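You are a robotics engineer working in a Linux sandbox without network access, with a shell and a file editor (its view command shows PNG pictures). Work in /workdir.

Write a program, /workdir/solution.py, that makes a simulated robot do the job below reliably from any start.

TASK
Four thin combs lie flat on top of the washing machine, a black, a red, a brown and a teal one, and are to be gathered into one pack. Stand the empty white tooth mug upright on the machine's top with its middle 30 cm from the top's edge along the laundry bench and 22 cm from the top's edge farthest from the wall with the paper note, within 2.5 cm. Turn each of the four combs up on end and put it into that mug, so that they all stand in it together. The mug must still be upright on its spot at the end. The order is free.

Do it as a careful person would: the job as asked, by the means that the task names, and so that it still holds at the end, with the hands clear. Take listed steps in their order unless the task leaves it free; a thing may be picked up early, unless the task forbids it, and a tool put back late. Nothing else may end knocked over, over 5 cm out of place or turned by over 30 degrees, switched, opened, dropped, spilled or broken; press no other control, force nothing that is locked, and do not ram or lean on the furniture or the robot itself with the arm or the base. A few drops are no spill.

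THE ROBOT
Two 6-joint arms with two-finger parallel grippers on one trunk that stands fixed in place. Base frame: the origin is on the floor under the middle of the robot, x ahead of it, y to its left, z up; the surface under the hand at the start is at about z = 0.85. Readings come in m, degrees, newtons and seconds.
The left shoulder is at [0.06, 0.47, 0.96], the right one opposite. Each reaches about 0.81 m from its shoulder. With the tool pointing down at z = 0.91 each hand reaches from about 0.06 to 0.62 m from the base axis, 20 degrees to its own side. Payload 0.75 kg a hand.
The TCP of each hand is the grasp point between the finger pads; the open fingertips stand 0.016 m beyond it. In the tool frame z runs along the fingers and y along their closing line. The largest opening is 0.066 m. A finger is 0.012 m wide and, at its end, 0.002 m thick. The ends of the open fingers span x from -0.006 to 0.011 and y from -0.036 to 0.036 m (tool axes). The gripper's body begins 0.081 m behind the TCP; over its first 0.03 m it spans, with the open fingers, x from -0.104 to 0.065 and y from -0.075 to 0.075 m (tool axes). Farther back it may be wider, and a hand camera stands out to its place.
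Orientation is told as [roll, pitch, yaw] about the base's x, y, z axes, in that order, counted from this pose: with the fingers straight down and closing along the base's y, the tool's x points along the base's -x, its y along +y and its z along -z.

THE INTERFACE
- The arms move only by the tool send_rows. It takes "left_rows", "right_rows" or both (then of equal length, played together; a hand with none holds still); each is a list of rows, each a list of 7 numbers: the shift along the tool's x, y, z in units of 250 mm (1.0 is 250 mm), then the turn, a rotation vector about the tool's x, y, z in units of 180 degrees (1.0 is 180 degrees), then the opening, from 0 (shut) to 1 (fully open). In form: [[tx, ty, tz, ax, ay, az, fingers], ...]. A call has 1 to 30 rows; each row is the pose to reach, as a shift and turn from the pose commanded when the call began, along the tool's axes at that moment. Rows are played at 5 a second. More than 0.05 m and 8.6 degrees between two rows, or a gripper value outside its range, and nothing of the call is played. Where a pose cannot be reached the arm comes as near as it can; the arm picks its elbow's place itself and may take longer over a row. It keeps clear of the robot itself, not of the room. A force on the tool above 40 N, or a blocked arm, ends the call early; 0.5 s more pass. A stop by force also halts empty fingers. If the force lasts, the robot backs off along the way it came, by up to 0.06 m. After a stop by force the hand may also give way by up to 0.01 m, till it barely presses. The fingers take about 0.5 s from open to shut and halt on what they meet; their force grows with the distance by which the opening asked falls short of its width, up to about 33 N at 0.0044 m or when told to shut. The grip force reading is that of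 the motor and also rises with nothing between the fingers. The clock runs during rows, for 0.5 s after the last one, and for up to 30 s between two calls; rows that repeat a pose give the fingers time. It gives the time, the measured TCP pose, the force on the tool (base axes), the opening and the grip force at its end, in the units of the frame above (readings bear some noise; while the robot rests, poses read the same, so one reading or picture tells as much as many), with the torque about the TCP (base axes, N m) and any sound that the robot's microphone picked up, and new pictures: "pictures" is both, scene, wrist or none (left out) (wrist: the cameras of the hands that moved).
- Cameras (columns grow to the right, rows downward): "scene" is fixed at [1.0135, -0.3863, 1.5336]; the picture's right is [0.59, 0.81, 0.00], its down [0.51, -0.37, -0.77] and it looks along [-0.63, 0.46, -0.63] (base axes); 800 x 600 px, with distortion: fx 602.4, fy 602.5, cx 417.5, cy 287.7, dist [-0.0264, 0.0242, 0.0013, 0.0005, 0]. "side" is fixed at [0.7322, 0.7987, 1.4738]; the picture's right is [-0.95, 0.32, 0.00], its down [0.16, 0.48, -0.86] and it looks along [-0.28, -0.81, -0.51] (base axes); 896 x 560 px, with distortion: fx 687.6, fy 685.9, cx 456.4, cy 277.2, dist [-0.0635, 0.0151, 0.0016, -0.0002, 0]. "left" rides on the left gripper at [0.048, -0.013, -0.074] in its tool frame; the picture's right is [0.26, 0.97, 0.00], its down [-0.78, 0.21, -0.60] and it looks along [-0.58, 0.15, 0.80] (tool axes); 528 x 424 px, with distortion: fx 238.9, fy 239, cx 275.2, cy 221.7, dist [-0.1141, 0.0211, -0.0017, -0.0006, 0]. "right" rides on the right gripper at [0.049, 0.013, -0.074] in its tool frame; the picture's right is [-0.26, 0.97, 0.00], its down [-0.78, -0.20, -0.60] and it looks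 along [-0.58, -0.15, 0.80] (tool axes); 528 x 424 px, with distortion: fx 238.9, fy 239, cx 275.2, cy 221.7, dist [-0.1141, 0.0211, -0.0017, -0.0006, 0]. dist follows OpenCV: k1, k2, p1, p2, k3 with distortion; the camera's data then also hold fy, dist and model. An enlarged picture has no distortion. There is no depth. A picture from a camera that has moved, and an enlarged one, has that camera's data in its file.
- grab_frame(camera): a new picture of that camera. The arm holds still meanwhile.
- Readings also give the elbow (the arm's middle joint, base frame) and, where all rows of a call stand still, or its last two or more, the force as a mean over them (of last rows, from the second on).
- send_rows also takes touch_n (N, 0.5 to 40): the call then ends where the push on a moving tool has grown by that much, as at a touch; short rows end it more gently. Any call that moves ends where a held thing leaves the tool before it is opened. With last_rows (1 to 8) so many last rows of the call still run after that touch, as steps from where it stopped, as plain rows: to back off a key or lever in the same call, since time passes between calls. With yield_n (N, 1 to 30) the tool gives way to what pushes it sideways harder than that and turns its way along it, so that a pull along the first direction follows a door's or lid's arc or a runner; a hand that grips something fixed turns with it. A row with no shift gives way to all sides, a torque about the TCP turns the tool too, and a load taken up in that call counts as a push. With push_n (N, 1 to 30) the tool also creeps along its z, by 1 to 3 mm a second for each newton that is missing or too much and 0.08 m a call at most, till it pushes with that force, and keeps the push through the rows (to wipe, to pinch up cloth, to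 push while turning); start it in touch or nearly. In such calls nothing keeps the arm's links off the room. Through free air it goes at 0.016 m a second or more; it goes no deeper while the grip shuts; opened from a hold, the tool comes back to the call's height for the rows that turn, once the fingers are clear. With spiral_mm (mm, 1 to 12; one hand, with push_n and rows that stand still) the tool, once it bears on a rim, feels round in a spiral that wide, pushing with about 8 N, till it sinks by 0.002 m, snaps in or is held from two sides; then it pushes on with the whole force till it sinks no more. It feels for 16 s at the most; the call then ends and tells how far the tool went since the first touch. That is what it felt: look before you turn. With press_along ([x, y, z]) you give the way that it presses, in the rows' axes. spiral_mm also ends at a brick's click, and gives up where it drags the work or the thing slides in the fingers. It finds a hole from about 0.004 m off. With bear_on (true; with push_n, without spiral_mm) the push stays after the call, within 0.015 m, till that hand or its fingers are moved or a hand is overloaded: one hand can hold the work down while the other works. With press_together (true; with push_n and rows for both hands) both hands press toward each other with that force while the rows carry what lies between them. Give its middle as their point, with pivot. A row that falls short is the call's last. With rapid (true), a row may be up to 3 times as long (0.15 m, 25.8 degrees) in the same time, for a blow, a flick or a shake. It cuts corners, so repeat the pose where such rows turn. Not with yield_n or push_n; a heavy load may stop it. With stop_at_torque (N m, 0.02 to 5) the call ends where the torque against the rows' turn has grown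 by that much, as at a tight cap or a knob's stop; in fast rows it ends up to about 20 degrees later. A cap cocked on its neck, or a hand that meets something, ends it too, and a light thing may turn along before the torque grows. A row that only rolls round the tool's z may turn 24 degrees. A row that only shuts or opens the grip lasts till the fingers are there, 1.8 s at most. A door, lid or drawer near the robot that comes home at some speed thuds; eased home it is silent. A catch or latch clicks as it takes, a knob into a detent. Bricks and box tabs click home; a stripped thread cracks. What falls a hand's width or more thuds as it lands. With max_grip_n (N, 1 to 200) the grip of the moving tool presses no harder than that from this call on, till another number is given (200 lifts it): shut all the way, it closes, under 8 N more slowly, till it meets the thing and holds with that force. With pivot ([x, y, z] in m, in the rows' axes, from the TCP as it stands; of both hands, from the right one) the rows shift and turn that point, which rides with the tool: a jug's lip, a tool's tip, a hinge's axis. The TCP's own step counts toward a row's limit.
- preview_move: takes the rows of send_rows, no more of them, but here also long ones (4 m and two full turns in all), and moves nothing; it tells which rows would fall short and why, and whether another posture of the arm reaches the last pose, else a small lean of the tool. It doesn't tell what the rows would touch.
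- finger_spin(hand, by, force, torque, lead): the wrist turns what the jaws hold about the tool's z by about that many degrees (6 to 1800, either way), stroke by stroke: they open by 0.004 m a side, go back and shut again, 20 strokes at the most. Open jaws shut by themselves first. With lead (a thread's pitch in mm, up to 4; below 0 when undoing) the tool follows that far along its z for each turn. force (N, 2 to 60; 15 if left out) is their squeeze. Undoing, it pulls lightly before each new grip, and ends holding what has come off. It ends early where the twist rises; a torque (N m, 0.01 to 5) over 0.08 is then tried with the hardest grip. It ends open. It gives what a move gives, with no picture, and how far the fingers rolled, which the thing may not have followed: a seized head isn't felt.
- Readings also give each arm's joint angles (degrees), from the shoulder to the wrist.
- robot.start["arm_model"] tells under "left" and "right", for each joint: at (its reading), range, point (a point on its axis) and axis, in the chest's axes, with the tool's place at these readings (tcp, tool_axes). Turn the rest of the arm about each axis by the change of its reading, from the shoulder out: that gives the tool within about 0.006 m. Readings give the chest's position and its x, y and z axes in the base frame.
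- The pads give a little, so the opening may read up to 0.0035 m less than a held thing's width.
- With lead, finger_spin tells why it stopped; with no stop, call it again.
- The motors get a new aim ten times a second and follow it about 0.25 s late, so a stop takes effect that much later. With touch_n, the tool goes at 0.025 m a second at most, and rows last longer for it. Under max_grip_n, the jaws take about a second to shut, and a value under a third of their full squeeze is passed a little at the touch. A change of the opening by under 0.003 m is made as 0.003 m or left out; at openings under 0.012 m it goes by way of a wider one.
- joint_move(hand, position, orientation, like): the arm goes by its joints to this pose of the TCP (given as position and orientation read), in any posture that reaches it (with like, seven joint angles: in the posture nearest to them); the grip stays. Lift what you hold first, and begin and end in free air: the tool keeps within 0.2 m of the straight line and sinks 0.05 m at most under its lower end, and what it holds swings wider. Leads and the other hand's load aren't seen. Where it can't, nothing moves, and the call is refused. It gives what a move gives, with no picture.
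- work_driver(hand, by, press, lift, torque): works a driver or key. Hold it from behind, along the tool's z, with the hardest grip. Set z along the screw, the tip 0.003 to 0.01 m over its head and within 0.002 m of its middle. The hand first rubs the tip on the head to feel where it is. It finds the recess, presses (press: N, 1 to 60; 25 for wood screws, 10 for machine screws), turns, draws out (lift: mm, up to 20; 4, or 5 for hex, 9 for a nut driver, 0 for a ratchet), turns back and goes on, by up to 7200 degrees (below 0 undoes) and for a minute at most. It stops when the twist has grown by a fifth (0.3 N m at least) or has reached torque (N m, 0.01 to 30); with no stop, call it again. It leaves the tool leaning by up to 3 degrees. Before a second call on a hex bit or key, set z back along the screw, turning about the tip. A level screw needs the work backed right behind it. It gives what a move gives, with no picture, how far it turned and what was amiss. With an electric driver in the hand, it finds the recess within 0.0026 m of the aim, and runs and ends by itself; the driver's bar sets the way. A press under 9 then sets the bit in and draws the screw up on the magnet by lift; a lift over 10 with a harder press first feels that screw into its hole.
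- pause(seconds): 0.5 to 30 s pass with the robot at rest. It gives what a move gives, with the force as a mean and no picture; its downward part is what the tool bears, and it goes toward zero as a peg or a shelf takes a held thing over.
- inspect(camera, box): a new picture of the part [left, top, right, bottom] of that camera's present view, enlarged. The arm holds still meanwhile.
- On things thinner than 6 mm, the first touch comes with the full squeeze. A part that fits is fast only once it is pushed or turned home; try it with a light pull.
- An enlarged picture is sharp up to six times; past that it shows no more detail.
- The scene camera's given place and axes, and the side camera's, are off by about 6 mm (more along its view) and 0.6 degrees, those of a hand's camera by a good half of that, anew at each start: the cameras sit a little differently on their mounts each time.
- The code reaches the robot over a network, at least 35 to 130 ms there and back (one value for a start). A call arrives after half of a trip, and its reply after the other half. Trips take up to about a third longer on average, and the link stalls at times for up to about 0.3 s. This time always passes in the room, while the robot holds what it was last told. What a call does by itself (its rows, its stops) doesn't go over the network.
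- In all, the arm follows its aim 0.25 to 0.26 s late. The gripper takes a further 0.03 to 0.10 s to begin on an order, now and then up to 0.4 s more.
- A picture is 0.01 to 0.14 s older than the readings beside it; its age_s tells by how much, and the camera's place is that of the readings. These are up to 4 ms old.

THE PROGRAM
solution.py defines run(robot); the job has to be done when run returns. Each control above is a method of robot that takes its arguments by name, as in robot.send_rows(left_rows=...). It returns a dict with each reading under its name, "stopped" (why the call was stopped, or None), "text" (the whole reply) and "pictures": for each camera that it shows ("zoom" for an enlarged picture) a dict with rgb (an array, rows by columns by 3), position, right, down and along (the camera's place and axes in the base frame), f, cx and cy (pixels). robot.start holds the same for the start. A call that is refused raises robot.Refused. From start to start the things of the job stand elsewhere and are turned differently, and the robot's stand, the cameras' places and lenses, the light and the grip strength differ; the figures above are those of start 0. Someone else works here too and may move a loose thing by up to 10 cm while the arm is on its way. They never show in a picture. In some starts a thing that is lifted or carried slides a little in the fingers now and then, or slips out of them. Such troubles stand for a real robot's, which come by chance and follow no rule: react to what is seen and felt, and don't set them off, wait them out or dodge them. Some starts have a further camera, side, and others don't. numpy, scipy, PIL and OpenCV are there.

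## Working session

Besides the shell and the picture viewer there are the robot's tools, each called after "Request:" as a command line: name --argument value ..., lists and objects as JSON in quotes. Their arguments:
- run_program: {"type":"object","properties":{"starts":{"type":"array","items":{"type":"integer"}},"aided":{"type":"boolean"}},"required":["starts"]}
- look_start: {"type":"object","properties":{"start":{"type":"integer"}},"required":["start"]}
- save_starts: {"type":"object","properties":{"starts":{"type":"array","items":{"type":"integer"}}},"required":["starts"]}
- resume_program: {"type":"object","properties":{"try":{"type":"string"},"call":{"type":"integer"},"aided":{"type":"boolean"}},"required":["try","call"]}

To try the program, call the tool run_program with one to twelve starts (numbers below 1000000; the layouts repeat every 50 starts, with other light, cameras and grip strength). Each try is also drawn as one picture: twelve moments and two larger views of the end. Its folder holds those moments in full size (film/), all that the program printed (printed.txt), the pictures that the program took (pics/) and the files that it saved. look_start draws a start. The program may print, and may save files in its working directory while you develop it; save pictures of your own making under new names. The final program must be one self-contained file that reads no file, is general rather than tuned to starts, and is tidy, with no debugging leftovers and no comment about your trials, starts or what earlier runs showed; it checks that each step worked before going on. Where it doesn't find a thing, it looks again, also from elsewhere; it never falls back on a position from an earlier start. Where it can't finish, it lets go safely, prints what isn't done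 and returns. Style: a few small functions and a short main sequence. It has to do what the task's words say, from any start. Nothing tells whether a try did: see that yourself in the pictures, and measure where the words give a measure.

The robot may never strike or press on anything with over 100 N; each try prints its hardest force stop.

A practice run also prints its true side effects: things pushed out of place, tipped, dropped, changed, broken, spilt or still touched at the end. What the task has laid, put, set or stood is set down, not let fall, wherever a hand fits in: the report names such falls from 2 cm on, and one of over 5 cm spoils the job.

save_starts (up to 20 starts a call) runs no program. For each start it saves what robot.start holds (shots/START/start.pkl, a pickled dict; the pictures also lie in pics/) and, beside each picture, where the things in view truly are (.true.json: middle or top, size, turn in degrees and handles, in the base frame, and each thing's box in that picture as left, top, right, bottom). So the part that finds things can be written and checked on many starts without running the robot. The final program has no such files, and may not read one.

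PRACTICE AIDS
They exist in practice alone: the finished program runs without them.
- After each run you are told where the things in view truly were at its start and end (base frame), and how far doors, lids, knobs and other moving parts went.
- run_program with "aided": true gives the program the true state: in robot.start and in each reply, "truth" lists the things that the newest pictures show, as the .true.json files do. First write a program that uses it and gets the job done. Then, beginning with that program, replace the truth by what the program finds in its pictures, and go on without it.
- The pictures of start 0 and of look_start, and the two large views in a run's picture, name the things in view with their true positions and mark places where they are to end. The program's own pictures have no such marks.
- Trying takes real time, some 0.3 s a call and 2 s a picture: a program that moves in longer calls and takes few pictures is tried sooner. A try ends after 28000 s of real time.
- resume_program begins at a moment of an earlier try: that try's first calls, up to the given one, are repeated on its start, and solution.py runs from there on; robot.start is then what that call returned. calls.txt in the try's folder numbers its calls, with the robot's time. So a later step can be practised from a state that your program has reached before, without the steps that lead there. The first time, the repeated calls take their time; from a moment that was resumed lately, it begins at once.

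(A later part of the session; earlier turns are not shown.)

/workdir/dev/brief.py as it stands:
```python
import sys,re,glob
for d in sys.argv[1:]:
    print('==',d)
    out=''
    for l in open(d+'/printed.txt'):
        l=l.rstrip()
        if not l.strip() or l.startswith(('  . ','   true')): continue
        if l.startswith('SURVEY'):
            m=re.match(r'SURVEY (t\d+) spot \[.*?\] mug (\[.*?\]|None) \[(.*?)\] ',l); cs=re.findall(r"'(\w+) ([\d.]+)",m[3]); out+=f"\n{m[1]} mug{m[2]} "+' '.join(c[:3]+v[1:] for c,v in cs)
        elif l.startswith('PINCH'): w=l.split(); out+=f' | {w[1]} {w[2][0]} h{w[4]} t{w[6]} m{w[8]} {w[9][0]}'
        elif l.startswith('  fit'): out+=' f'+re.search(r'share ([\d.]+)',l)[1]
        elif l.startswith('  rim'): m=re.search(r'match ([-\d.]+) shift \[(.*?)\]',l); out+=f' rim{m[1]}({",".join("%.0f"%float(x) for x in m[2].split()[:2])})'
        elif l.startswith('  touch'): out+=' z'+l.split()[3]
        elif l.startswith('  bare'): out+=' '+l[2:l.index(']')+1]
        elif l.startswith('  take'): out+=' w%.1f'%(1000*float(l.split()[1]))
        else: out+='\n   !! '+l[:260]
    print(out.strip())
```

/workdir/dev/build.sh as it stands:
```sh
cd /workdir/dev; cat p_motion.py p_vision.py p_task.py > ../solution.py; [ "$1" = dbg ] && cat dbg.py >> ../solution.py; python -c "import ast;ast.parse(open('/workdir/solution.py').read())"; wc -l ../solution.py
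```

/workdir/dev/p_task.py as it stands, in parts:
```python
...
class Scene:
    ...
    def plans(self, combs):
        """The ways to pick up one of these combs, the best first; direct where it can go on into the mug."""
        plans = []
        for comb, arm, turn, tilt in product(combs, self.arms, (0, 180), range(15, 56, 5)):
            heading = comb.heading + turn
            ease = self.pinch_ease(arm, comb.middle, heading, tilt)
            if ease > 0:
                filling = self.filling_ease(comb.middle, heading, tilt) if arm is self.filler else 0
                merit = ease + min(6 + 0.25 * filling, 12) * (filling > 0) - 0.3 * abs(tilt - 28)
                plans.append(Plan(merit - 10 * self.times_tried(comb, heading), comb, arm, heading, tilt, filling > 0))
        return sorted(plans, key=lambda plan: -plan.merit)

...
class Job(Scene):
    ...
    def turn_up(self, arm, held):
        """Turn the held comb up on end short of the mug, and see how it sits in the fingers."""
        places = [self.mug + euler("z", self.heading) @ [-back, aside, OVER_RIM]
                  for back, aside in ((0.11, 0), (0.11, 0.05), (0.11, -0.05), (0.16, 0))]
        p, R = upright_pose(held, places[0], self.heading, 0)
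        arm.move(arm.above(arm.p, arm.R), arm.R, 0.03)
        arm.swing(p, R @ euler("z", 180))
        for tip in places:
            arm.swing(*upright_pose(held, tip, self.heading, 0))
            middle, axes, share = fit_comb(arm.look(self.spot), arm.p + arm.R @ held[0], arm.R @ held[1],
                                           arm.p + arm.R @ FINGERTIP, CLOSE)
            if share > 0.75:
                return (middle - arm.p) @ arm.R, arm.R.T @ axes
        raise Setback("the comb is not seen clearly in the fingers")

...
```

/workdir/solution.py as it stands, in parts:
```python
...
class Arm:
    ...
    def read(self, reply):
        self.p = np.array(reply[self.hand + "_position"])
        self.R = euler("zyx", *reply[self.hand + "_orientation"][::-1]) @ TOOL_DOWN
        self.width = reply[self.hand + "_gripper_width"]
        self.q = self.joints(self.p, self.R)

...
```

View /workdir/view/a.png

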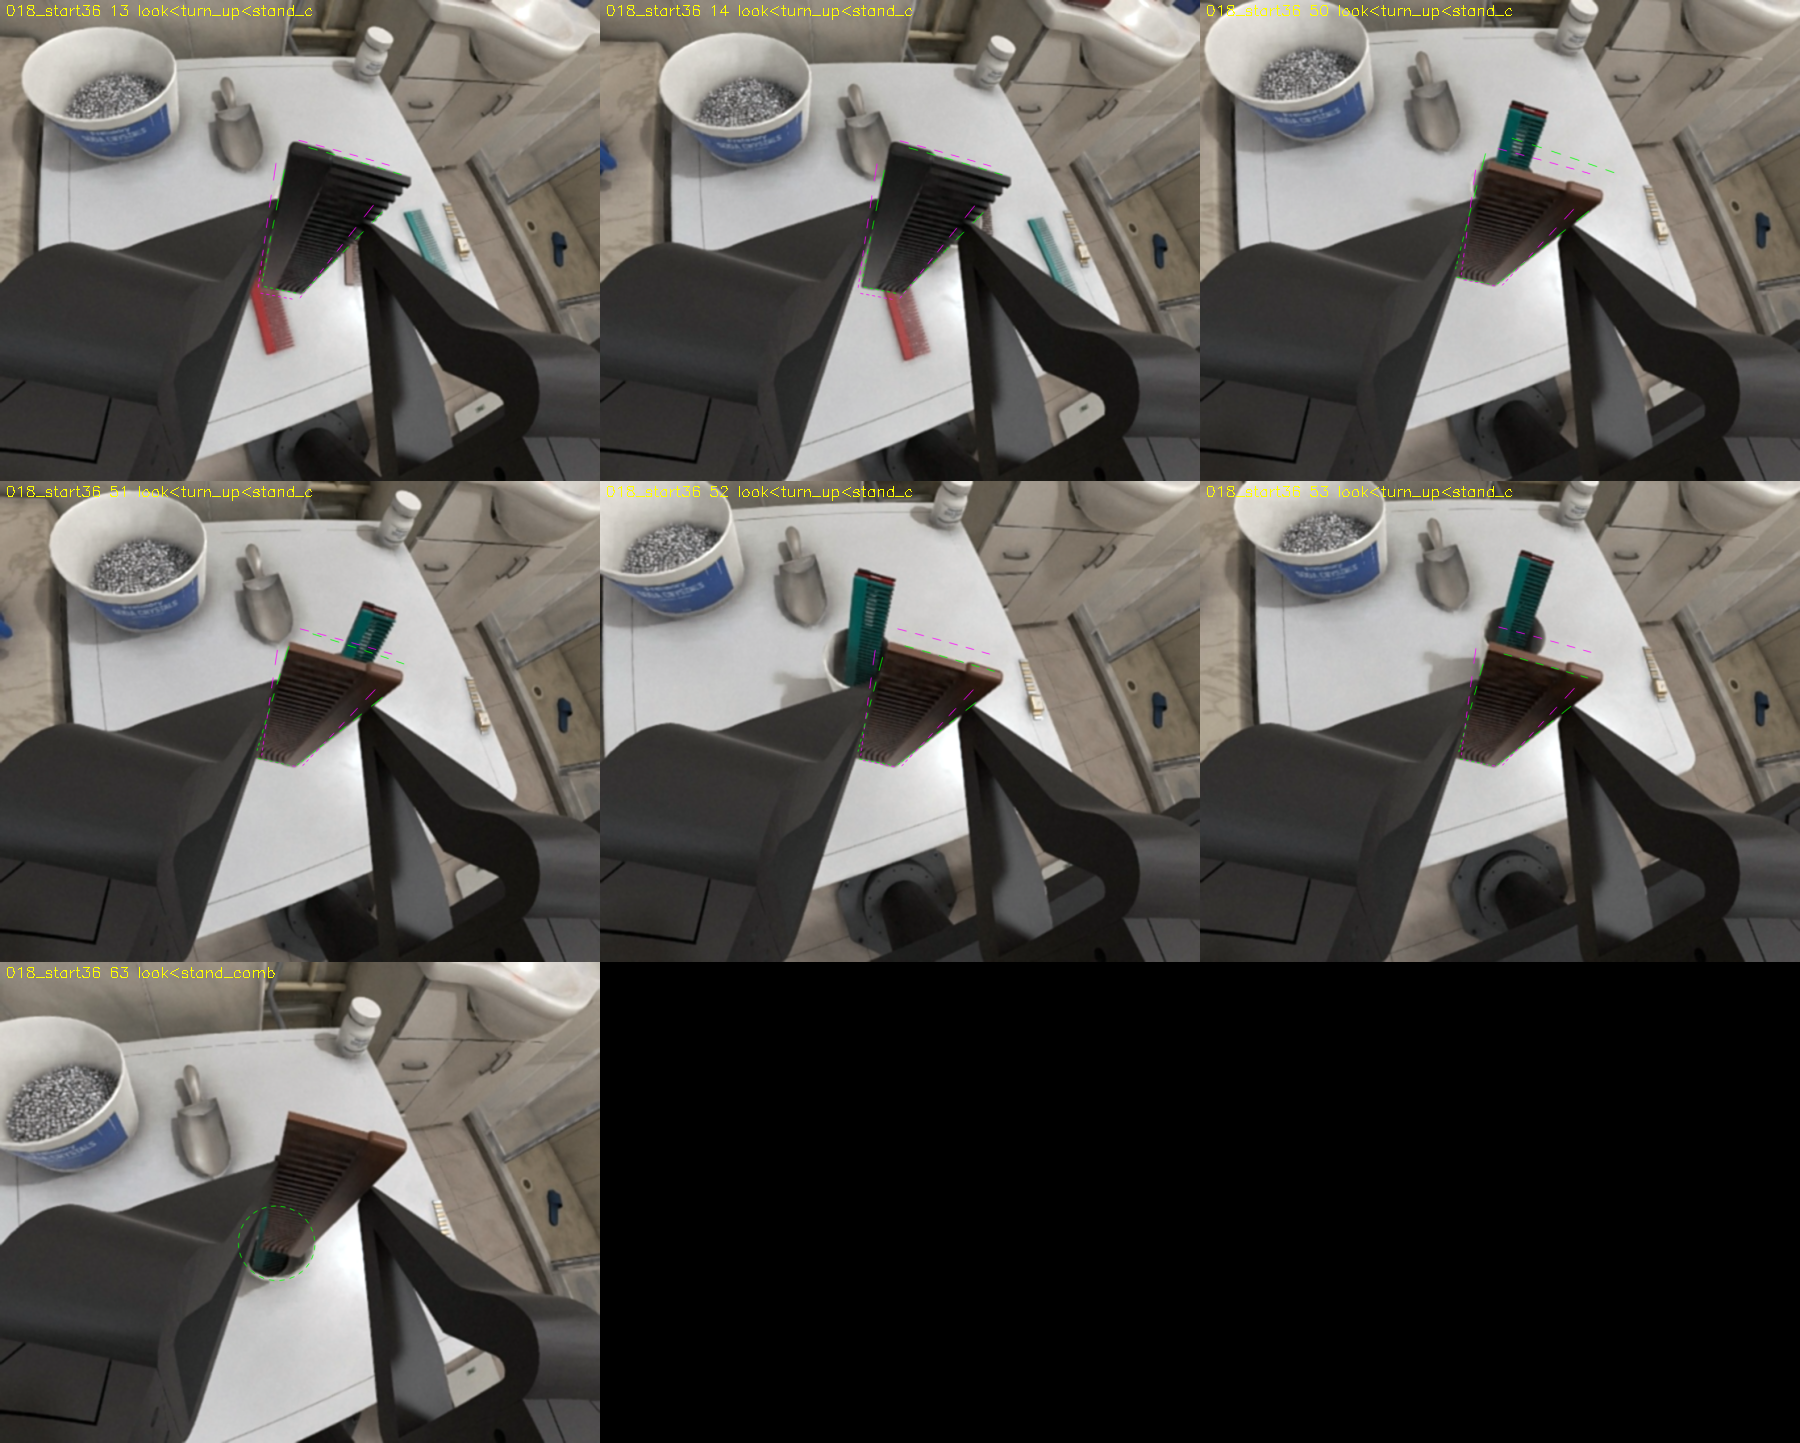

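```bash
cd /workdir/dev && sed -i 's/((0.11, 0), (0.11, 0.05), (0.11, -0.05), (0.16, 0))/((0.11, 0), (0.11, -0.1), (0.11, 0.1), (0.17, 0))/; s/0.3 \* abs(tilt - 28)/0.3 * abs(tilt - 26)/' p_task.py && grep -n "0.11, -0.1\|tilt - 26" p_task.py && sh build.sh dbg
```

```text
112:                merit = ease + min(6 + 0.25 * filling, 12) * (filling > 0) - 0.3 * abs(tilt - 26)
305:                  for back, aside in ((0.11, 0), (0.11, -0.1), (0.11, 0.1), (0.17, 0))]
933 ../solution.py
```

Request:
run_program --starts '[40,41,42,43,44,45,46,47,48,49]'

```text
start 40: the program ran to its end; ended at 407 s after 278 calls; force stops 0; side effects: none; picture: runs/019_start40/film.png
truly, at the start (base frame, m): tooth mug middle [0.413, -0.056, 0.899], turned -157.0 degrees; washing machine top top [0.65, 0.06, 0.85], turned -90.0 degrees; comb middle [0.504, -0.23, 0.852], turned -179.0 degrees; comb middle [0.517, -0.161, 0.852], turned 178.0 degrees; comb middle [0.507, 0.088, 0.852], turned 169.0 degrees; comb middle [0.551, 0.172, 0.852], turned -9.0 degrees; wristwatch middle [0.535, -0.287, 0.855], turned 170.0 degrees
truly, at the end (base frame, m): tooth mug middle [0.533, -0.055, 0.899], turned -151.0 degrees; washing machine top top [0.65, 0.06, 0.85], turned -90.0 degrees; comb middle [0.544, -0.05, 0.934], turned 25.0 degrees; comb middle [0.553, -0.047, 0.934], turned 25.0 degrees; comb middle [0.549, -0.048, 0.934], turned -155.0 degrees; comb middle [0.54, -0.052, 0.934], turned 25.0 degrees; cleaning cloth middle [0.387, 0.458, 0.851], its own corners [[0.271, 0.567, 0.851], [0.277, 0.349, 0.851], [0.497, 0.354, 0.851], [0.491, 0.572, 0.851]], 100% lying open; wristwatch middle [0.535, -0.287, 0.855], turned 170.0 degrees

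start 41: the program ran to its end; ended at 364 s after 246 calls; force stops 0; side effects: none; picture: runs/019_start41/film.png
truly, at the start (base frame, m): tooth mug middle [0.378, -0.007, 0.899], turned 100.0 degrees; washing machine top top [0.65, 0.06, 0.85], turned -90.0 degrees; comb middle [0.45, -0.191, 0.852], turned 0.0 degrees; comb middle [0.378, -0.107, 0.852], turned -2.0 degrees; comb middle [0.524, 0.085, 0.852], turned -22.0 degrees; comb middle [0.469, 0.192, 0.852], turned 171.0 degrees; wristwatch middle [0.483, -0.258, 0.855], turned 170.0 degrees
truly, at the end (base frame, m): tooth mug middle [0.532, -0.05, 0.899], turned 113.0 degrees; washing machine top top [0.65, 0.06, 0.85], turned -90.0 degrees; comb middle [0.551, -0.04, 0.934], turned -150.0 degrees; comb middle [0.547, -0.042, 0.934], turned -150.0 degrees; comb middle [0.537, -0.044, 0.935], turned 36.0 degrees; comb middle [0.543, -0.044, 0.934], turned -150.0 degrees; wristwatch middle [0.483, -0.258, 0.855], turned 170.0 degrees; cleaning cloth middle [0.387, 0.458, 0.851], its own corners [[0.271, 0.567, 0.851], [0.277, 0.349, 0.851], [0.497, 0.354, 0.851], [0.491, 0.572, 0.851]], 100% lying open

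start 42: the program ran to its end; ended at 340 s after 228 calls; force stops 0; side effects: none; picture: runs/019_start42/film.png
truly, at the start (base frame, m): tooth mug middle [0.354, 0.047, 0.899], turned -151.0 degrees; washing machine top top [0.65, 0.16, 0.85], turned -90.0 degrees; comb middle [0.432, -0.124, 0.852], turned 176.0 degrees; comb middle [0.429, -0.035, 0.852], turned 2.0 degrees; comb middle [0.445, 0.191, 0.852], turned 0.0 degrees; comb middle [0.42, 0.279, 0.852], turned 170.0 degrees; wristwatch middle [0.441, -0.187, 0.855], turned 170.0 degrees
truly, at the end (base frame, m): tooth mug middle [0.537, 0.055, 0.899], turned -163.0 degrees; washing machine top top [0.65, 0.16, 0.85], turned -90.0 degrees; comb middle [0.541, 0.047, 0.936], turned 140.0 degrees; comb middle [0.547, 0.048, 0.934], turned 151.0 degrees; comb middle [0.555, 0.044, 0.934], turned 151.0 degrees; comb middle [0.551, 0.046, 0.934], turned -29.0 degrees; wristwatch middle [0.441, -0.187, 0.855], turned 170.0 degrees

start 43: the program ran to its end; ended at 377 s after 245 calls; force stops 0; side effects: none; picture: runs/019_start43/film.png
truly, at the start (base frame, m): tooth mug middle [0.396, 0.002, 0.899], turned 29.0 degrees; washing machine top top [0.65, 0.11, 0.85], turned -90.0 degrees; comb middle [0.394, -0.177, 0.852], turned -1.0 degrees; comb middle [0.381, -0.097, 0.852], turned -177.0 degrees; comb middle [0.427, 0.143, 0.852], turned 3.0 degrees; comb middle [0.477, 0.235, 0.852], turned 158.0 degrees; wristwatch middle [0.443, -0.237, 0.855], turned 170.0 degrees; washing machine soap drawer middle [0.427, -0.158, 0.742], slid to 0.0 (shut 0.0, open 0.2)
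truly, at the end (base frame, m): tooth mug middle [0.535, -0.001, 0.899], turned 25.0 degrees; washing machine top top [0.65, 0.11, 0.85], turned -90.0 degrees; comb middle [0.55, 0.007, 0.934], turned -152.0 degrees; comb middle [0.554, 0.01, 0.934], turned 28.0 degrees; comb middle [0.547, 0.004, 0.934], turned 28.0 degrees; comb middle [0.543, 0.001, 0.934], turned -152.0 degrees; wristwatch middle [0.443, -0.237, 0.855], turned 170.0 degrees; cleaning cloth middle [0.387, 0.508, 0.851], its own corners [[0.271, 0.617, 0.851], [0.277, 0.399, 0.851], [0.497, 0.404, 0.851], [0.491, 0.622, 0.851]], 100% lying open
truly, parts that move: washing machine soap drawer slides from 0 (shut) to 200 (open) mm: 0 at the start, 0 to 0 on the way, 0 at the end

start 44: the program ran to its end; ended at 378 s after 239 calls; force stops 0; side effects: none; picture: runs/019_start44/film.png
truly, at the start (base frame, m): tooth mug middle [0.402, 0.002, 0.899], turned -53.0 degrees; washing machine top top [0.6, 0.11, 0.85], turned -90.0 degrees; comb middle [0.444, -0.182, 0.852], turned 3.0 degrees; comb middle [0.427, -0.116, 0.852], turned -177.0 degrees; comb middle [0.371, 0.138, 0.852], turned 46.0 degrees; comb middle [0.408, 0.258, 0.852], turned 3.0 degrees; wristwatch middle [0.502, -0.237, 0.855], turned 170.0 degrees; washing machine soap drawer middle [0.377, -0.158, 0.742], slid to 0.0 (shut 0.0, open 0.2)
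truly, at the end (base frame, m): tooth mug middle [0.484, -0.005, 0.899], turned -63.0 degrees; washing machine top top [0.6, 0.11, 0.85], turned -90.0 degrees; comb middle [0.494, -0.012, 0.934], turned -32.0 degrees; comb middle [0.49, -0.009, 0.934], turned 148.0 degrees; comb middle [0.498, -0.015, 0.934], turned -32.0 degrees; comb middle [0.502, -0.017, 0.934], turned 148.0 degrees; cleaning cloth middle [0.337, 0.508, 0.851], its own corners [[0.221, 0.617, 0.851], [0.227, 0.399, 0.851], [0.447, 0.404, 0.851], [0.441, 0.622, 0.851]], 100% lying open; wristwatch middle [0.502, -0.237, 0.855], turned 170.0 degrees; washing machine soap drawer middle [0.377, -0.158, 0.742], slid to 0.0 (shut 0.0, open 0.2)
truly, parts that move: washing machine soap drawer slides from 0 (shut) to 200 (open) mm: 0 at the start, 0 to 0 on the way, 0 at the end

start 45: the program ran to its end; ended at 381 s after 249 calls; force stops 0; side effects: none; picture: runs/019_start45/film.png
truly, at the start (base frame, m): tooth mug middle [0.353, 0.041, 0.899], turned 17.0 degrees; washing machine top top [0.65, 0.16, 0.85], turned -90.0 degrees; comb middle [0.557, -0.102, 0.852], turned -9.0 degrees; comb middle [0.506, -0.038, 0.852], turned 3.0 degrees; comb middle [0.458, 0.198, 0.852], turned 5.0 degrees; comb middle [0.541, 0.307, 0.852], turned 145.0 degrees; wristwatch middle [0.52, -0.187, 0.855], turned 170.0 degrees; washing machine soap drawer middle [0.427, -0.108, 0.742], slid to 0.0 (shut 0.0, open 0.2)
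truly, at the end (base frame, m): tooth mug middle [0.533, 0.045, 0.899], turned 16.0 degrees; washing machine top top [0.65, 0.16, 0.85], turned -90.0 degrees; comb middle [0.536, 0.034, 0.935], turned -46.0 degrees; comb middle [0.543, 0.038, 0.934], turned -27.0 degrees; comb middle [0.552, 0.034, 0.934], turned 153.0 degrees; comb middle [0.548, 0.037, 0.934], turned -27.0 degrees; wristwatch middle [0.52, -0.187, 0.855], turned 170.0 degrees
truly, parts that move: washing machine soap drawer slides from 0 (shut) to 200 (open) mm: 0 at the start, 0 to 0 on the way, 0 at the end

start 46: the program ran to its end; ended at 353 s after 229 calls; force stops 0; side effects: none; picture: runs/019_start46/film.png
truly, at the start (base frame, m): tooth mug middle [0.353, 0.006, 0.899], turned -83.0 degrees; washing machine top top [0.65, 0.11, 0.85], turned -90.0 degrees; comb middle [0.528, -0.162, 0.852], turned 7.0 degrees; comb middle [0.457, -0.076, 0.852], turned 4.0 degrees; comb middle [0.498, 0.122, 0.852], turned -6.0 degrees; comb middle [0.573, 0.226, 0.852], turned -6.0 degrees; wristwatch middle [0.514, -0.237, 0.855], turned 170.0 degrees
truly, at the end (base frame, m): tooth mug middle [0.532, 0.004, 0.899], turned -81.0 degrees; washing machine top top [0.65, 0.11, 0.85], turned -90.0 degrees; comb middle [0.55, 0.016, 0.933], turned -150.0 degrees; comb middle [0.547, 0.013, 0.933], turned -150.0 degrees; comb middle [0.539, 0.009, 0.937], turned 31.0 degrees; comb middle [0.543, 0.01, 0.933], turned 30.0 degrees; wristwatch middle [0.514, -0.237, 0.855], turned 170.0 degrees; cleaning cloth middle [0.387, 0.508, 0.851], its own corners [[0.271, 0.617, 0.851], [0.277, 0.399, 0.851], [0.497, 0.404, 0.851], [0.491, 0.622, 0.851]], 100% lying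 open

start 47: the program ran to its end; ended at 359 s after 237 calls; force stops 0; side effects: none; picture: runs/019_start47/film.png
truly, at the start (base frame, m): tooth mug middle [0.305, 0.05, 0.899], turned -90.0 degrees; washing machine top top [0.6, 0.16, 0.85], turned -90.0 degrees; comb middle [0.365, -0.12, 0.852], turned 0.0 degrees; comb middle [0.397, -0.053, 0.852], turned -9.0 degrees; comb middle [0.365, 0.2, 0.852], turned 0.0 degrees; comb middle [0.373, 0.285, 0.852], turned -13.0 degrees; wristwatch middle [0.398, -0.187, 0.855], turned 170.0 degrees
truly, at the end (base frame, m): tooth mug middle [0.491, 0.048, 0.899], turned -91.0 degrees; washing machine top top [0.6, 0.16, 0.85], turned -90.0 degrees; comb middle [0.5, 0.04, 0.934], turned -31.0 degrees; comb middle [0.497, 0.044, 0.934], turned 150.0 degrees; comb middle [0.509, 0.036, 0.934], turned 149.0 degrees; comb middle [0.505, 0.038, 0.934], turned 149.0 degrees; wristwatch middle [0.398, -0.187, 0.855], turned 170.0 degrees; cleaning cloth middle [0.337, 0.558, 0.851], its own corners [[0.221, 0.667, 0.851], [0.227, 0.449, 0.851], [0.447, 0.454, 0.851], [0.441, 0.672, 0.851]], 100% lying open
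truly, parts that move: washing machine soap drawer slides from 0 (shut) to 200 (open) mm: 0 at the start, 0 to 0 on the way, 0 at the end

start 48: the program ran to its end; ended at 520 s after 329 calls; force stops 0; side effects: none; picture: runs/019_start48/film.png
truly, at the start (base frame, m): tooth mug middle [0.481, -0.051, 0.899], turned 30.0 degrees; washing machine top top [0.65, 0.11, 0.85], turned -90.0 degrees; comb middle [0.45, -0.209, 0.852], turned 0.0 degrees; comb middle [0.478, -0.146, 0.852], turned -8.0 degrees; comb middle [0.481, 0.09, 0.852], turned -173.0 degrees; comb middle [0.549, 0.211, 0.852], turned -4.0 degrees; wristwatch middle [0.483, -0.276, 0.855], turned 170.0 degrees; washing machine soap drawer middle [0.427, -0.158, 0.742], slid to 0.0 (shut 0.0, open 0.2)
truly, at the end (base frame, m): tooth mug middle [0.532, -0.006, 0.899], turned 25.0 degrees; washing machine top top [0.65, 0.11, 0.85], turned -90.0 degrees; comb middle [0.551, 0.006, 0.934], turned -151.0 degrees; comb middle [0.547, 0.003, 0.934], turned -151.0 degrees; comb middle [0.539, -0.001, 0.934], turned -151.0 degrees; comb middle [0.543, 0.001, 0.934], turned 29.0 degrees; wristwatch middle [0.483, -0.276, 0.855], turned 170.0 degrees; cleaning cloth middle [0.387, 0.508, 0.851], its own corners [[0.271, 0.617, 0.851], [0.277, 0.399, 0.851], [0.497, 0.404, 0.851], [0.491, 0.622, 0.851]], 100% lying open
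truly, parts that move: washing machine soap drawer slides from 0 (shut) to 200 (open) mm: 0 at the start, 0 to 0 on the way, 0 at the end; washing machine program dial turns from 0 (shut) to 315 (open) degrees: -0 at the start, -0 to -0 on the way, -0 at the end; washing machine power button slides from 0 (shut) to 2 (open) mm: -0 at the start, -0 to -0 on the way, -0 at the end; washing machine start button slides from 0 (shut) to 2 (open) mm: -0 at the start, -0 to -0 on the way, -0 at the end

start 49: the program ran to its end; ended at 364 s after 228 calls; force stops 0; side effects: none; picture: runs/019_start49/film.png
truly, at the start (base frame, m): tooth mug middle [0.396, 0.011, 0.899], turned 31.0 degrees; washing machine top top [0.7, 0.11, 0.85], turned -90.0 degrees; comb middle [0.458, -0.17, 0.852], turned 0.0 degrees; comb middle [0.458, -0.1, 0.852], turned 0.0 degrees; comb middle [0.484, 0.124, 0.852], turned 15.0 degrees; comb middle [0.503, 0.248, 0.852], turned 143.0 degrees; wristwatch middle [0.491, -0.237, 0.855], turned 170.0 degrees
truly, at the end (base frame, m): tooth mug middle [0.593, 0.004, 0.899], turned 18.0 degrees; washing machine top top [0.7, 0.11, 0.85], turned -90.0 degrees; comb middle [0.6, 0.001, 0.934], turned -22.0 degrees; comb middle [0.604, -0.002, 0.934], turned -24.0 degrees; comb middle [0.612, -0.006, 0.934], turned 156.0 degrees; comb middle [0.608, -0.003, 0.934], turned -24.0 degrees; wristwatch middle [0.491, -0.237, 0.855], turned 170.0 degrees
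truly, parts that move: washing machine soap drawer slides from 0 (shut) to 200 (open) mm: 0 at the start, 0 to 0 on the way, 0 at the end
```

```bash
cd /workdir/dev && python brief.py ../runs/019_start* | grep -v "STOPPED\|The four" | cut -c1-190 | sed -E 's/(bla|tea|red|bro)\.[0-9]+ ?//g; s/the (left|right) arm did not get there: stopped in row/\1 row/; s/; the commanded.*//'
```

```text
== ../runs/019_start40
t6 mug[-116.   -4.] rim0.86(0,14) rim0.60(-4,-2) w6.7 z+4.1
t38 mug[ 0. -7.] rim0.75(-2,15) | teal r h0 t30 m29 d f1.00 f1.00 z+2.9 w32.9
   !! Looking again, as right row 4 (right hand): the held thing left the tool
t81 mug[ 0. -7.] | brown r h357 t35 m25 d f1.00 f1.00 z+3.2 w32.9 f0.93 rim0.61(1,2) rim0.82(-2,-1)
t134 mug[ 0. -6.] | red l h348 t25 m20 r f1.00 f1.00 z-1.0 w32.9 z+6.9
t176 mug[ 0. -6.] | red r h90 t30 m29 d f1.00 f1.00 z+3.3 w32.9 f0.94 rim0.70(1,1) rim0.85(-3,0)
t229 mug[ 1. -5.] | black l h351 t25 m20 r f1.00 f1.00 z-1.4 w33.2 z+6.7
t274 mug[ 1. -5.] | black r h90 t30 m29 d f1.00 f1.00 z+3.6 w32.9
   !! Looking again, as right row 6 (right hand): the held thing left the tool
t300 mug[ 1. -5.] | teal r h3 t30 m19 d f1.00 f1.00 z+2.6 w32.9 f0.96 rim0.59(0,1) rim0.73(-2,-2)
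t354 mug[ 2. -4.] | black r h81 t30 m19 d f1.00 f1.00 z+3.1 w32.9 f0.91 rim0.61(0,0) rim0.77(-2,0)
t407 mug[ 3. -3.] 
== ../runs/019_start41
t6 mug[-154.   47.] rim1.03(-4,-8) rim0.67(4,2) w3.0 z-0.0
t38 mug[ 5. -1.] rim0.99(-10,-2) | teal r h0 t30 m29 d f1.00 f1.00 z+1.5 w32.9 f0.91 rim0.54(-2,2) rim0.74(9,-5)
t106 mug[6. 1.] | brown r h357 t30 m29 d f0.91 f0.87 z-6.6 w32.9 f0.81 rim0.47(1,-2) rim0.75(7,-4)
t162 mug[5. 3.] | black l h351 t25 m20 r f1.00 f1.00 z+5.2 w32.9 z-2.6
t206 mug[5. 2.] | black r h90 t30 m29 d f1.00 f0.98 z+1.1 w33.0 f0.83 rim0.46(-2,-1) rim0.77(4,-4)
t261 mug[2. 4.] | red l h339 t25 m20 r f1.00 f1.00 z+4.3 w32.9 z-1.5
t304 mug[2. 4.] | red r h87 t30 m29 d f1.00 f0.99 z+0.9 w32.9 f0.72 f0.70 f0.78 rim0.41(0,-2) rim0.74(6,-5)
t364 mug[1. 4.] 
== ../runs/019_start42
t6 mug[-178.   -2.] rim1.00(-6,20) rim0.87(4,-2) w3.4 z+3.4
t39 mug[6. 5.] rim0.97(-13,15) | red l h0 t30 m29 d f1.00 f1.00 z+0.1 w32.7 f0.93 rim0.52(-0,-1) rim0.69(4,8)
t108 mug[5. 5.] | black l h351 t25 m27 d f1.00 f1.00 z+0.2 w32.7 f0.92 rim0.45(2,3) rim0.70(4,6)
t161 mug[5. 5.] | brown l h0 t35 m23 d f1.00 f1.00 z+2.2 w32.7 f0.88 rim0.48(-0,-2) rim0.73(2,8)
t211 mug[6. 5.] | teal r h357 t25 m20 r f0.87 f1.00 z+4.0 w32.7
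   !! Looking again, as right row 1 (right hand): the held thing left the tool
t241 mug[7. 5.] | teal r h357 t25 m10 r f0.85 f0.97 z+3.8 w32.7 z-3.2
t286 mug[7. 6.] | teal l h273 t30 m29 d f1.00 f1.00 z+0.2 w32.7 f0.91 rim0.51(-2,-0) rim0.74(4,7)
t340 mug[7. 4.] 
== ../runs/019_start43
t6 mug[-135.    4.] rim0.86(6,20) rim0.23(-12,8)
   !! Looking again, as the mug is not where it was seen.
t25 mug[-74.  37.] rim0.86(5,20) rim0.53(-6,-4) w4.9 z+0.0
t60 mug[ 2. -2.] rim0.65(-0,20) | brown r h3 t30 m30 d f1.00 f1.00 z+2.6 w32.7 f0.94 rim0.67(0,-1) rim0.68(-2,2)
t128 mug[ 3. -1.] | teal r h0 t30 m30 d f1.00 f1.00 z+2.7 w33.1 f0.95 rim0.71(0,-1) rim0.72(-2,1)
t180 mug[3. 0.] | red l h3 t25 m20 r f1.00 f0.97 z+4.7 w33.1 z+2.4
t225 mug[3. 0.] | red r h90 t30 m30 d f1.00 f1.00 z+2.9 w32.7 f0.91 rim0.76(-1,-2) rim0.67(-2,2)
t279 mug[5. 2.] | black l h339 t25 m18 r f0.98 f1.00 z+4.8 w33.1 z+2.6
t323 mug[5. 2.] | black r h87 t30 m30 d f1.00 f1.00 z+3.3 w32.7 f0.86 rim0.70(-1,-3) rim0.70(-3,2)
t376 mug[5. 3.] 
== ../runs/019_start44
t6 mug[-79.   4.] rim0.93(5,-1) rim0.79(4,-0) w3.5 z-0.1
t40 mug[ 1. -2.] rim0.91(9,-2) | black l h3 t25 m28 d f1.00 f1.00 z+6.2 w32.8 f0.91 rim0.61(0,-0) rim0.83(1,2)
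t110 mug[ 2. -2.] | red l h225 t25 m25 d f0.97 f0.96 z+4.7 w32.8 f0.87 rim0.63(-2,0) rim0.78(2,0)
t172 mug[ 4. -2.] | teal r h3 t25 m20 r f1.00 f1.00 z+0.4 w32.8 z-3.1
t219 mug[ 4. -3.] | teal l h270 t30 m29 d f1.00 f1.00 z+5.1 w32.8 f0.90 rim0.66(-4,-0) rim0.74(1,4)
t274 mug[ 3. -2.] | brown r h3 t25 m20 r f1.00 f1.00 z+0.2 w32.8 z-4.0
t323 mug[ 4. -3.] | brown l h270 t30 m29 d f1.00 f1.00 z+5.8 w32.8 f0.85 rim0.64(-2,1) rim0.81(2,3)
t378 mug[ 4. -3.] 
== ../runs/019_start45
t6 mug[-178.   -8.] rim0.92(-6,-0) rim0.81(7,1) w5.6 z+1.3
t38 mug[ 1. -3.] rim0.97(-4,-6) | red l h6 t30 m29 d f1.00 f1.00 z+4.0 w32.9 f0.93 rim0.60(-1,-2) rim0.85(4,9)
t106 mug[ 1. -2.] | black l h327 t25 m28 d f0.98 f1.00 z+3.7 w32.9 f0.94 rim0.70(0,0) rim0.78(6,8)
t159 mug[ 4. -2.] | brown r h3 t45 m14 r f1.00 f1.00 z+0.2 w32.9 z-4.7
t206 mug[ 4. -2.] | brown l h270 t30 m29 d f1.00 f0.82
   !! Looking again, as the brown comb is not where it was seen.
t223 mug[ 4. -1.] | brown l h270 t30 m29 d f1.00 f1.00 z+3.9 w32.9 f0.91 rim0.57(-2,-4) rim0.72(4,10)
t277 mug[ 5. -3.] | teal r h351 t45 m13 r f1.00 f1.00 z+0.6 w32.9 z-6.3
t327 mug[ 4. -2.] | teal l h270 t30 m29 d f1.00 f1.00 z+4.0 w32.9 f0.95 rim0.59(-2,-2) rim0.74(3,10)
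t380 mug[ 3. -4.] 
== ../runs/019_start46
t6 mug[-179.    7.] rim0.87(-2,4) rim0.47(-4,-2) w4.7 z+0.7
t40 mug[0. 2.] rim0.80(-4,8) | teal r h6 t30 m30 d f1.00 f1.00 z+6.2 w32.9 f0.92 rim0.65(-0,2) rim0.63(-2,-3)
t107 mug[1. 4.] | brown r h6 t30 m30 d f1.00 f1.00 z+5.1 w32.9 f0.90 rim0.56(-2,-1) rim0.61(-1,-2)
t159 mug[1. 5.] | black l h354 t25 m20 r f1.00 f1.00 z+2.9 w32.9 z+7.6
t202 mug[1. 4.] | black r h90 t30 m30 d f1.00 f1.00 z+5.7 w32.9 f0.85 rim0.54(-2,0) rim0.64(-2,-4)
t256 mug[1. 5.] | red l h354 t25 m20 r f1.00 f1.00 z+3.4 w32.9 z+7.7
t299 mug[2. 4.] | red r h90 t30 m30 d f1.00 f1.00 z+5.8 w32.9 f0.88 rim0.50(-2,-1) rim0.72(-2,-4)
t352 mug[2. 5.] 
== ../runs/019_start47
t6 mug[-176.    3.] rim1.00(2,11) rim0.85(-0,-1) w6.4 z+1.5
t40 mug[8. 3.] rim0.98(-2,12) | red l h0 t35 m28 d f1.00 f1.00 z+1.5 w32.8 f0.94 rim0.61(0,-1) rim0.83(-0,-0)
t110 mug[8. 2.] | brown l h351 t35 m26 d f1.00 f0.97 z+1.4 w32.8
   !! Looking again, as left row 4 (left hand): the held thing left the tool
   !! Looking again, as left row 1 (left hand): the held thing left the tool
t140 mug[8. 2.] | black l h348 t15 m23 d f0.98 f0.50
   !! Looking again, as the black comb is not where it was seen.
t156 mug[9. 2.] | black l h348 t30 m28 d f1.00 f0.98 z+1.1 w32.8 f0.91 rim0.58(-1,-0) rim0.77(2,-2)
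t209 mug[9. 3.] | teal r h0 t25 m20 r f1.00 f1.00 z+1.5 w32.8 z+4.0
t250 mug[9. 3.] | teal l h270 t35 m28 d f0.93 f0.93 z+0.1 w32.8 f0.95 rim0.67(0,-2) rim0.75(2,-2)
t304 mug[10.  3.] | brown l h351 t35 m15 d f1.00 f0.97 z+1.3 w33.2 f0.88 rim0.66(-0,-2) rim0.79(-0,0)
t359 mug[9. 2.] 
== ../runs/019_start48
t6 mug[-50. -47.] rim0.92(-4,0) rim0.52(-2,-3) w5.3 z+7.9
t39 mug[14.  0.] rim0.90(-4,2) rim0.61(-2,-2) w6.7 z+2.1
t72 mug[-1. -5.] rim0.90(-5,3) | brown r h351 t30 m30 d f1.00 f1.00 z+0.6 w32.8
   !! Looking again, as right row 4 (right hand): the held thing left the tool
t118 mug[-1. -5.] | teal r h0 t30 m30 d f1.00 f1.00 z+1.9 w32.8 f0.95 rim0.83(0,0) rim0.84(0,-1)
t185 mug[-1. -5.] | brown r h351 t30 m20 d f1.00 f0.98 z+1.0 w32.8 f0.93 rim0.68(0,-0) rim0.74(2,0)
t254 mug[ 1. -1.] | black l h357 t25 m20 r f1.00 f1.00 z+5.5 w32.8 z+1.7
t311 mug[ 1. -5.] | black r h120 t30 m29 d f1.00 f0.99 z+1.3 w32.8 f0.93 rim0.74(-1,1) rim0.76(0,-2)
t385 mug[ 1. -3.] | red l h6 t30 m18 r f1.00 f1.00 z+5.3 w32.8
   !! Looking again, as left row 4 (left hand): the held thing left the tool
t416 mug[ 1. -4.] | red l h9 t25 m20 r f1.00 f1.00 z+5.9 w32.8 z-0.4
t464 mug[ 1. -3.] | red r h90 t30 m30 d f1.00 f1.00 z+1.8 w32.8 f0.89 rim0.61(0,-1) rim0.89(-0,-2)
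t520 mug[ 1. -3.] 
== ../runs/019_start49
t6 mug[-185.   14.] rim0.86(4,-2) rim0.78(2,-2) w6.5 z+4.3
t42 mug[8. 4.] rim0.89(2,-2) | red l h15 t25 m30 d f1.00 f1.00 z+5.5 w32.9 f0.95 rim0.64(0,0) rim0.82(2,2)
t111 mug[9. 4.] | black l h324 t25 m29 d f0.99 f1.00 z+5.8 w32.9 f0.95 rim0.75(-0,0) rim0.70(3,2)
t165 mug[12.  2.] | brown r h0 t25 m20 r f0.98 f0.98 z+2.0 w32.9 z+1.5
t209 mug[12.  2.] | brown l h273 t25 m30 d f1.00 f1.00 z+5.3 w32.6 f0.94 rim0.69(-1,0) rim0.71(0,5)
t265 mug[13.  4.] | teal r h0 t25 m20 r f1.00 f1.00 z+2.6 w32.9 z+2.2
t308 mug[13.  4.] | teal l h270 t25 m30 d f1.00 f1.00 z+5.1 w32.6 f0.94 rim0.68(-2,-0) rim0.80(2,4)
t364 mug[13.  3.] 
```

```bash
cd /workdir/dev && grep -n "STOPPED" -B3 -A3 ../runs/019_start47/printed.txt | cut -c1-250; sh build.sh; cd ..; awk 'length>120{print FILENAME": "FNR": "length}' solution.py; grep -nE "pickle|open\(|truth|debug|start [0-9]|TODO" solution.py; python -m pyflakes solution.py 2>&1 | head; python - <<'E'
import ast,re
s=open('/workdir/solution.py').read(); t=ast.parse(s)
names=[n.name for n in ast.walk(t) if isinstance(n,(ast.FunctionDef,ast.ClassDef))]+[x.id for n in t.body if isinstance(n,ast.Assign) for x in ast.walk(n.targets[0]) if isinstance(x,ast.Name)]
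print('unused',[n for n in names if len(re.findall(r'\b'+n+r'\b',s))<2]); print('longest',sorted((n.end_lineno-n.lineno+1,n.name) for n in ast.walk(t) if isinstance(n,ast.FunctionDef))[-4:])
E
```

```text
53-  . touch_down<pinch<stand_comb l t122 [ 0.336 -0.044  0.883] e [0.5 0.2 0.7] [ 0.  -0.   0.1] F [0.8, -3.8, 5.8] w 0.052 sl 41
54-  touch pinch<stand_comb at +1.4 side [ 1. -1.] z [14.7, 11.9, 9.5, 6.6, 4.5, 2.3, 1.5, 1.4, 1.4] Fz [7.7, 11.5, 8.9]
55-  take 0.0328 21.2
56:  STOPPED time_s: 131.5 | left_position: [0.3371, -0.0465, 0.9073] | left_orientation: [1.8, -35.6, -9.3] | left_ft_force: [-1.7, 3.2, -0.1] | left_ft_torque: [0.01, -0.12, -0.02] | left_gripper_width: 0.0 | left_finger_force: 16.9 | left_joint an
57-Looking again, as the left arm did not get there: stopped in row 4 (left hand): the held thing left the tool; the commanded pose is now the measured one.
58:  STOPPED time_s: 132.6 | left_position: [0.3369, -0.0455, 0.9072] | left_orientation: [2.0, -35.5, -9.2] | left_ft_force: [-1.6, 2.8, -1.6] | left_ft_torque: [0.14, -0.1, 0.06] | left_gripper_width: 0.0 | left_finger_force: 16.7 | left_joint angl
59-Looking again, as the left arm did not get there: stopped in row 1 (left hand): the held thing left the tool; the commanded pose is now the measured one.
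60-  . park<park l t134 [ 0.337 -0.046  0.94 ] e [ 0.4 -0.2  3. ] [-0.2  0.   0.1] F [0.2, -0.8, -8.8] w 0.0 sl 35
61-  . park<park l t137 [ 0.331 -0.027  1.066] e [-0.6 -0.4 -4. ] [ 0.3  0.2 -0.3] F [-5.0, 17.1, -8.7] w 0.0 sl 19
859 ../solution.py
python3.13: No module named pyflakes
unused ['run']
longest [(20, 'move'), (23, 'snap'), (25, 'comb_spots'), (25, 'pinch')]
```

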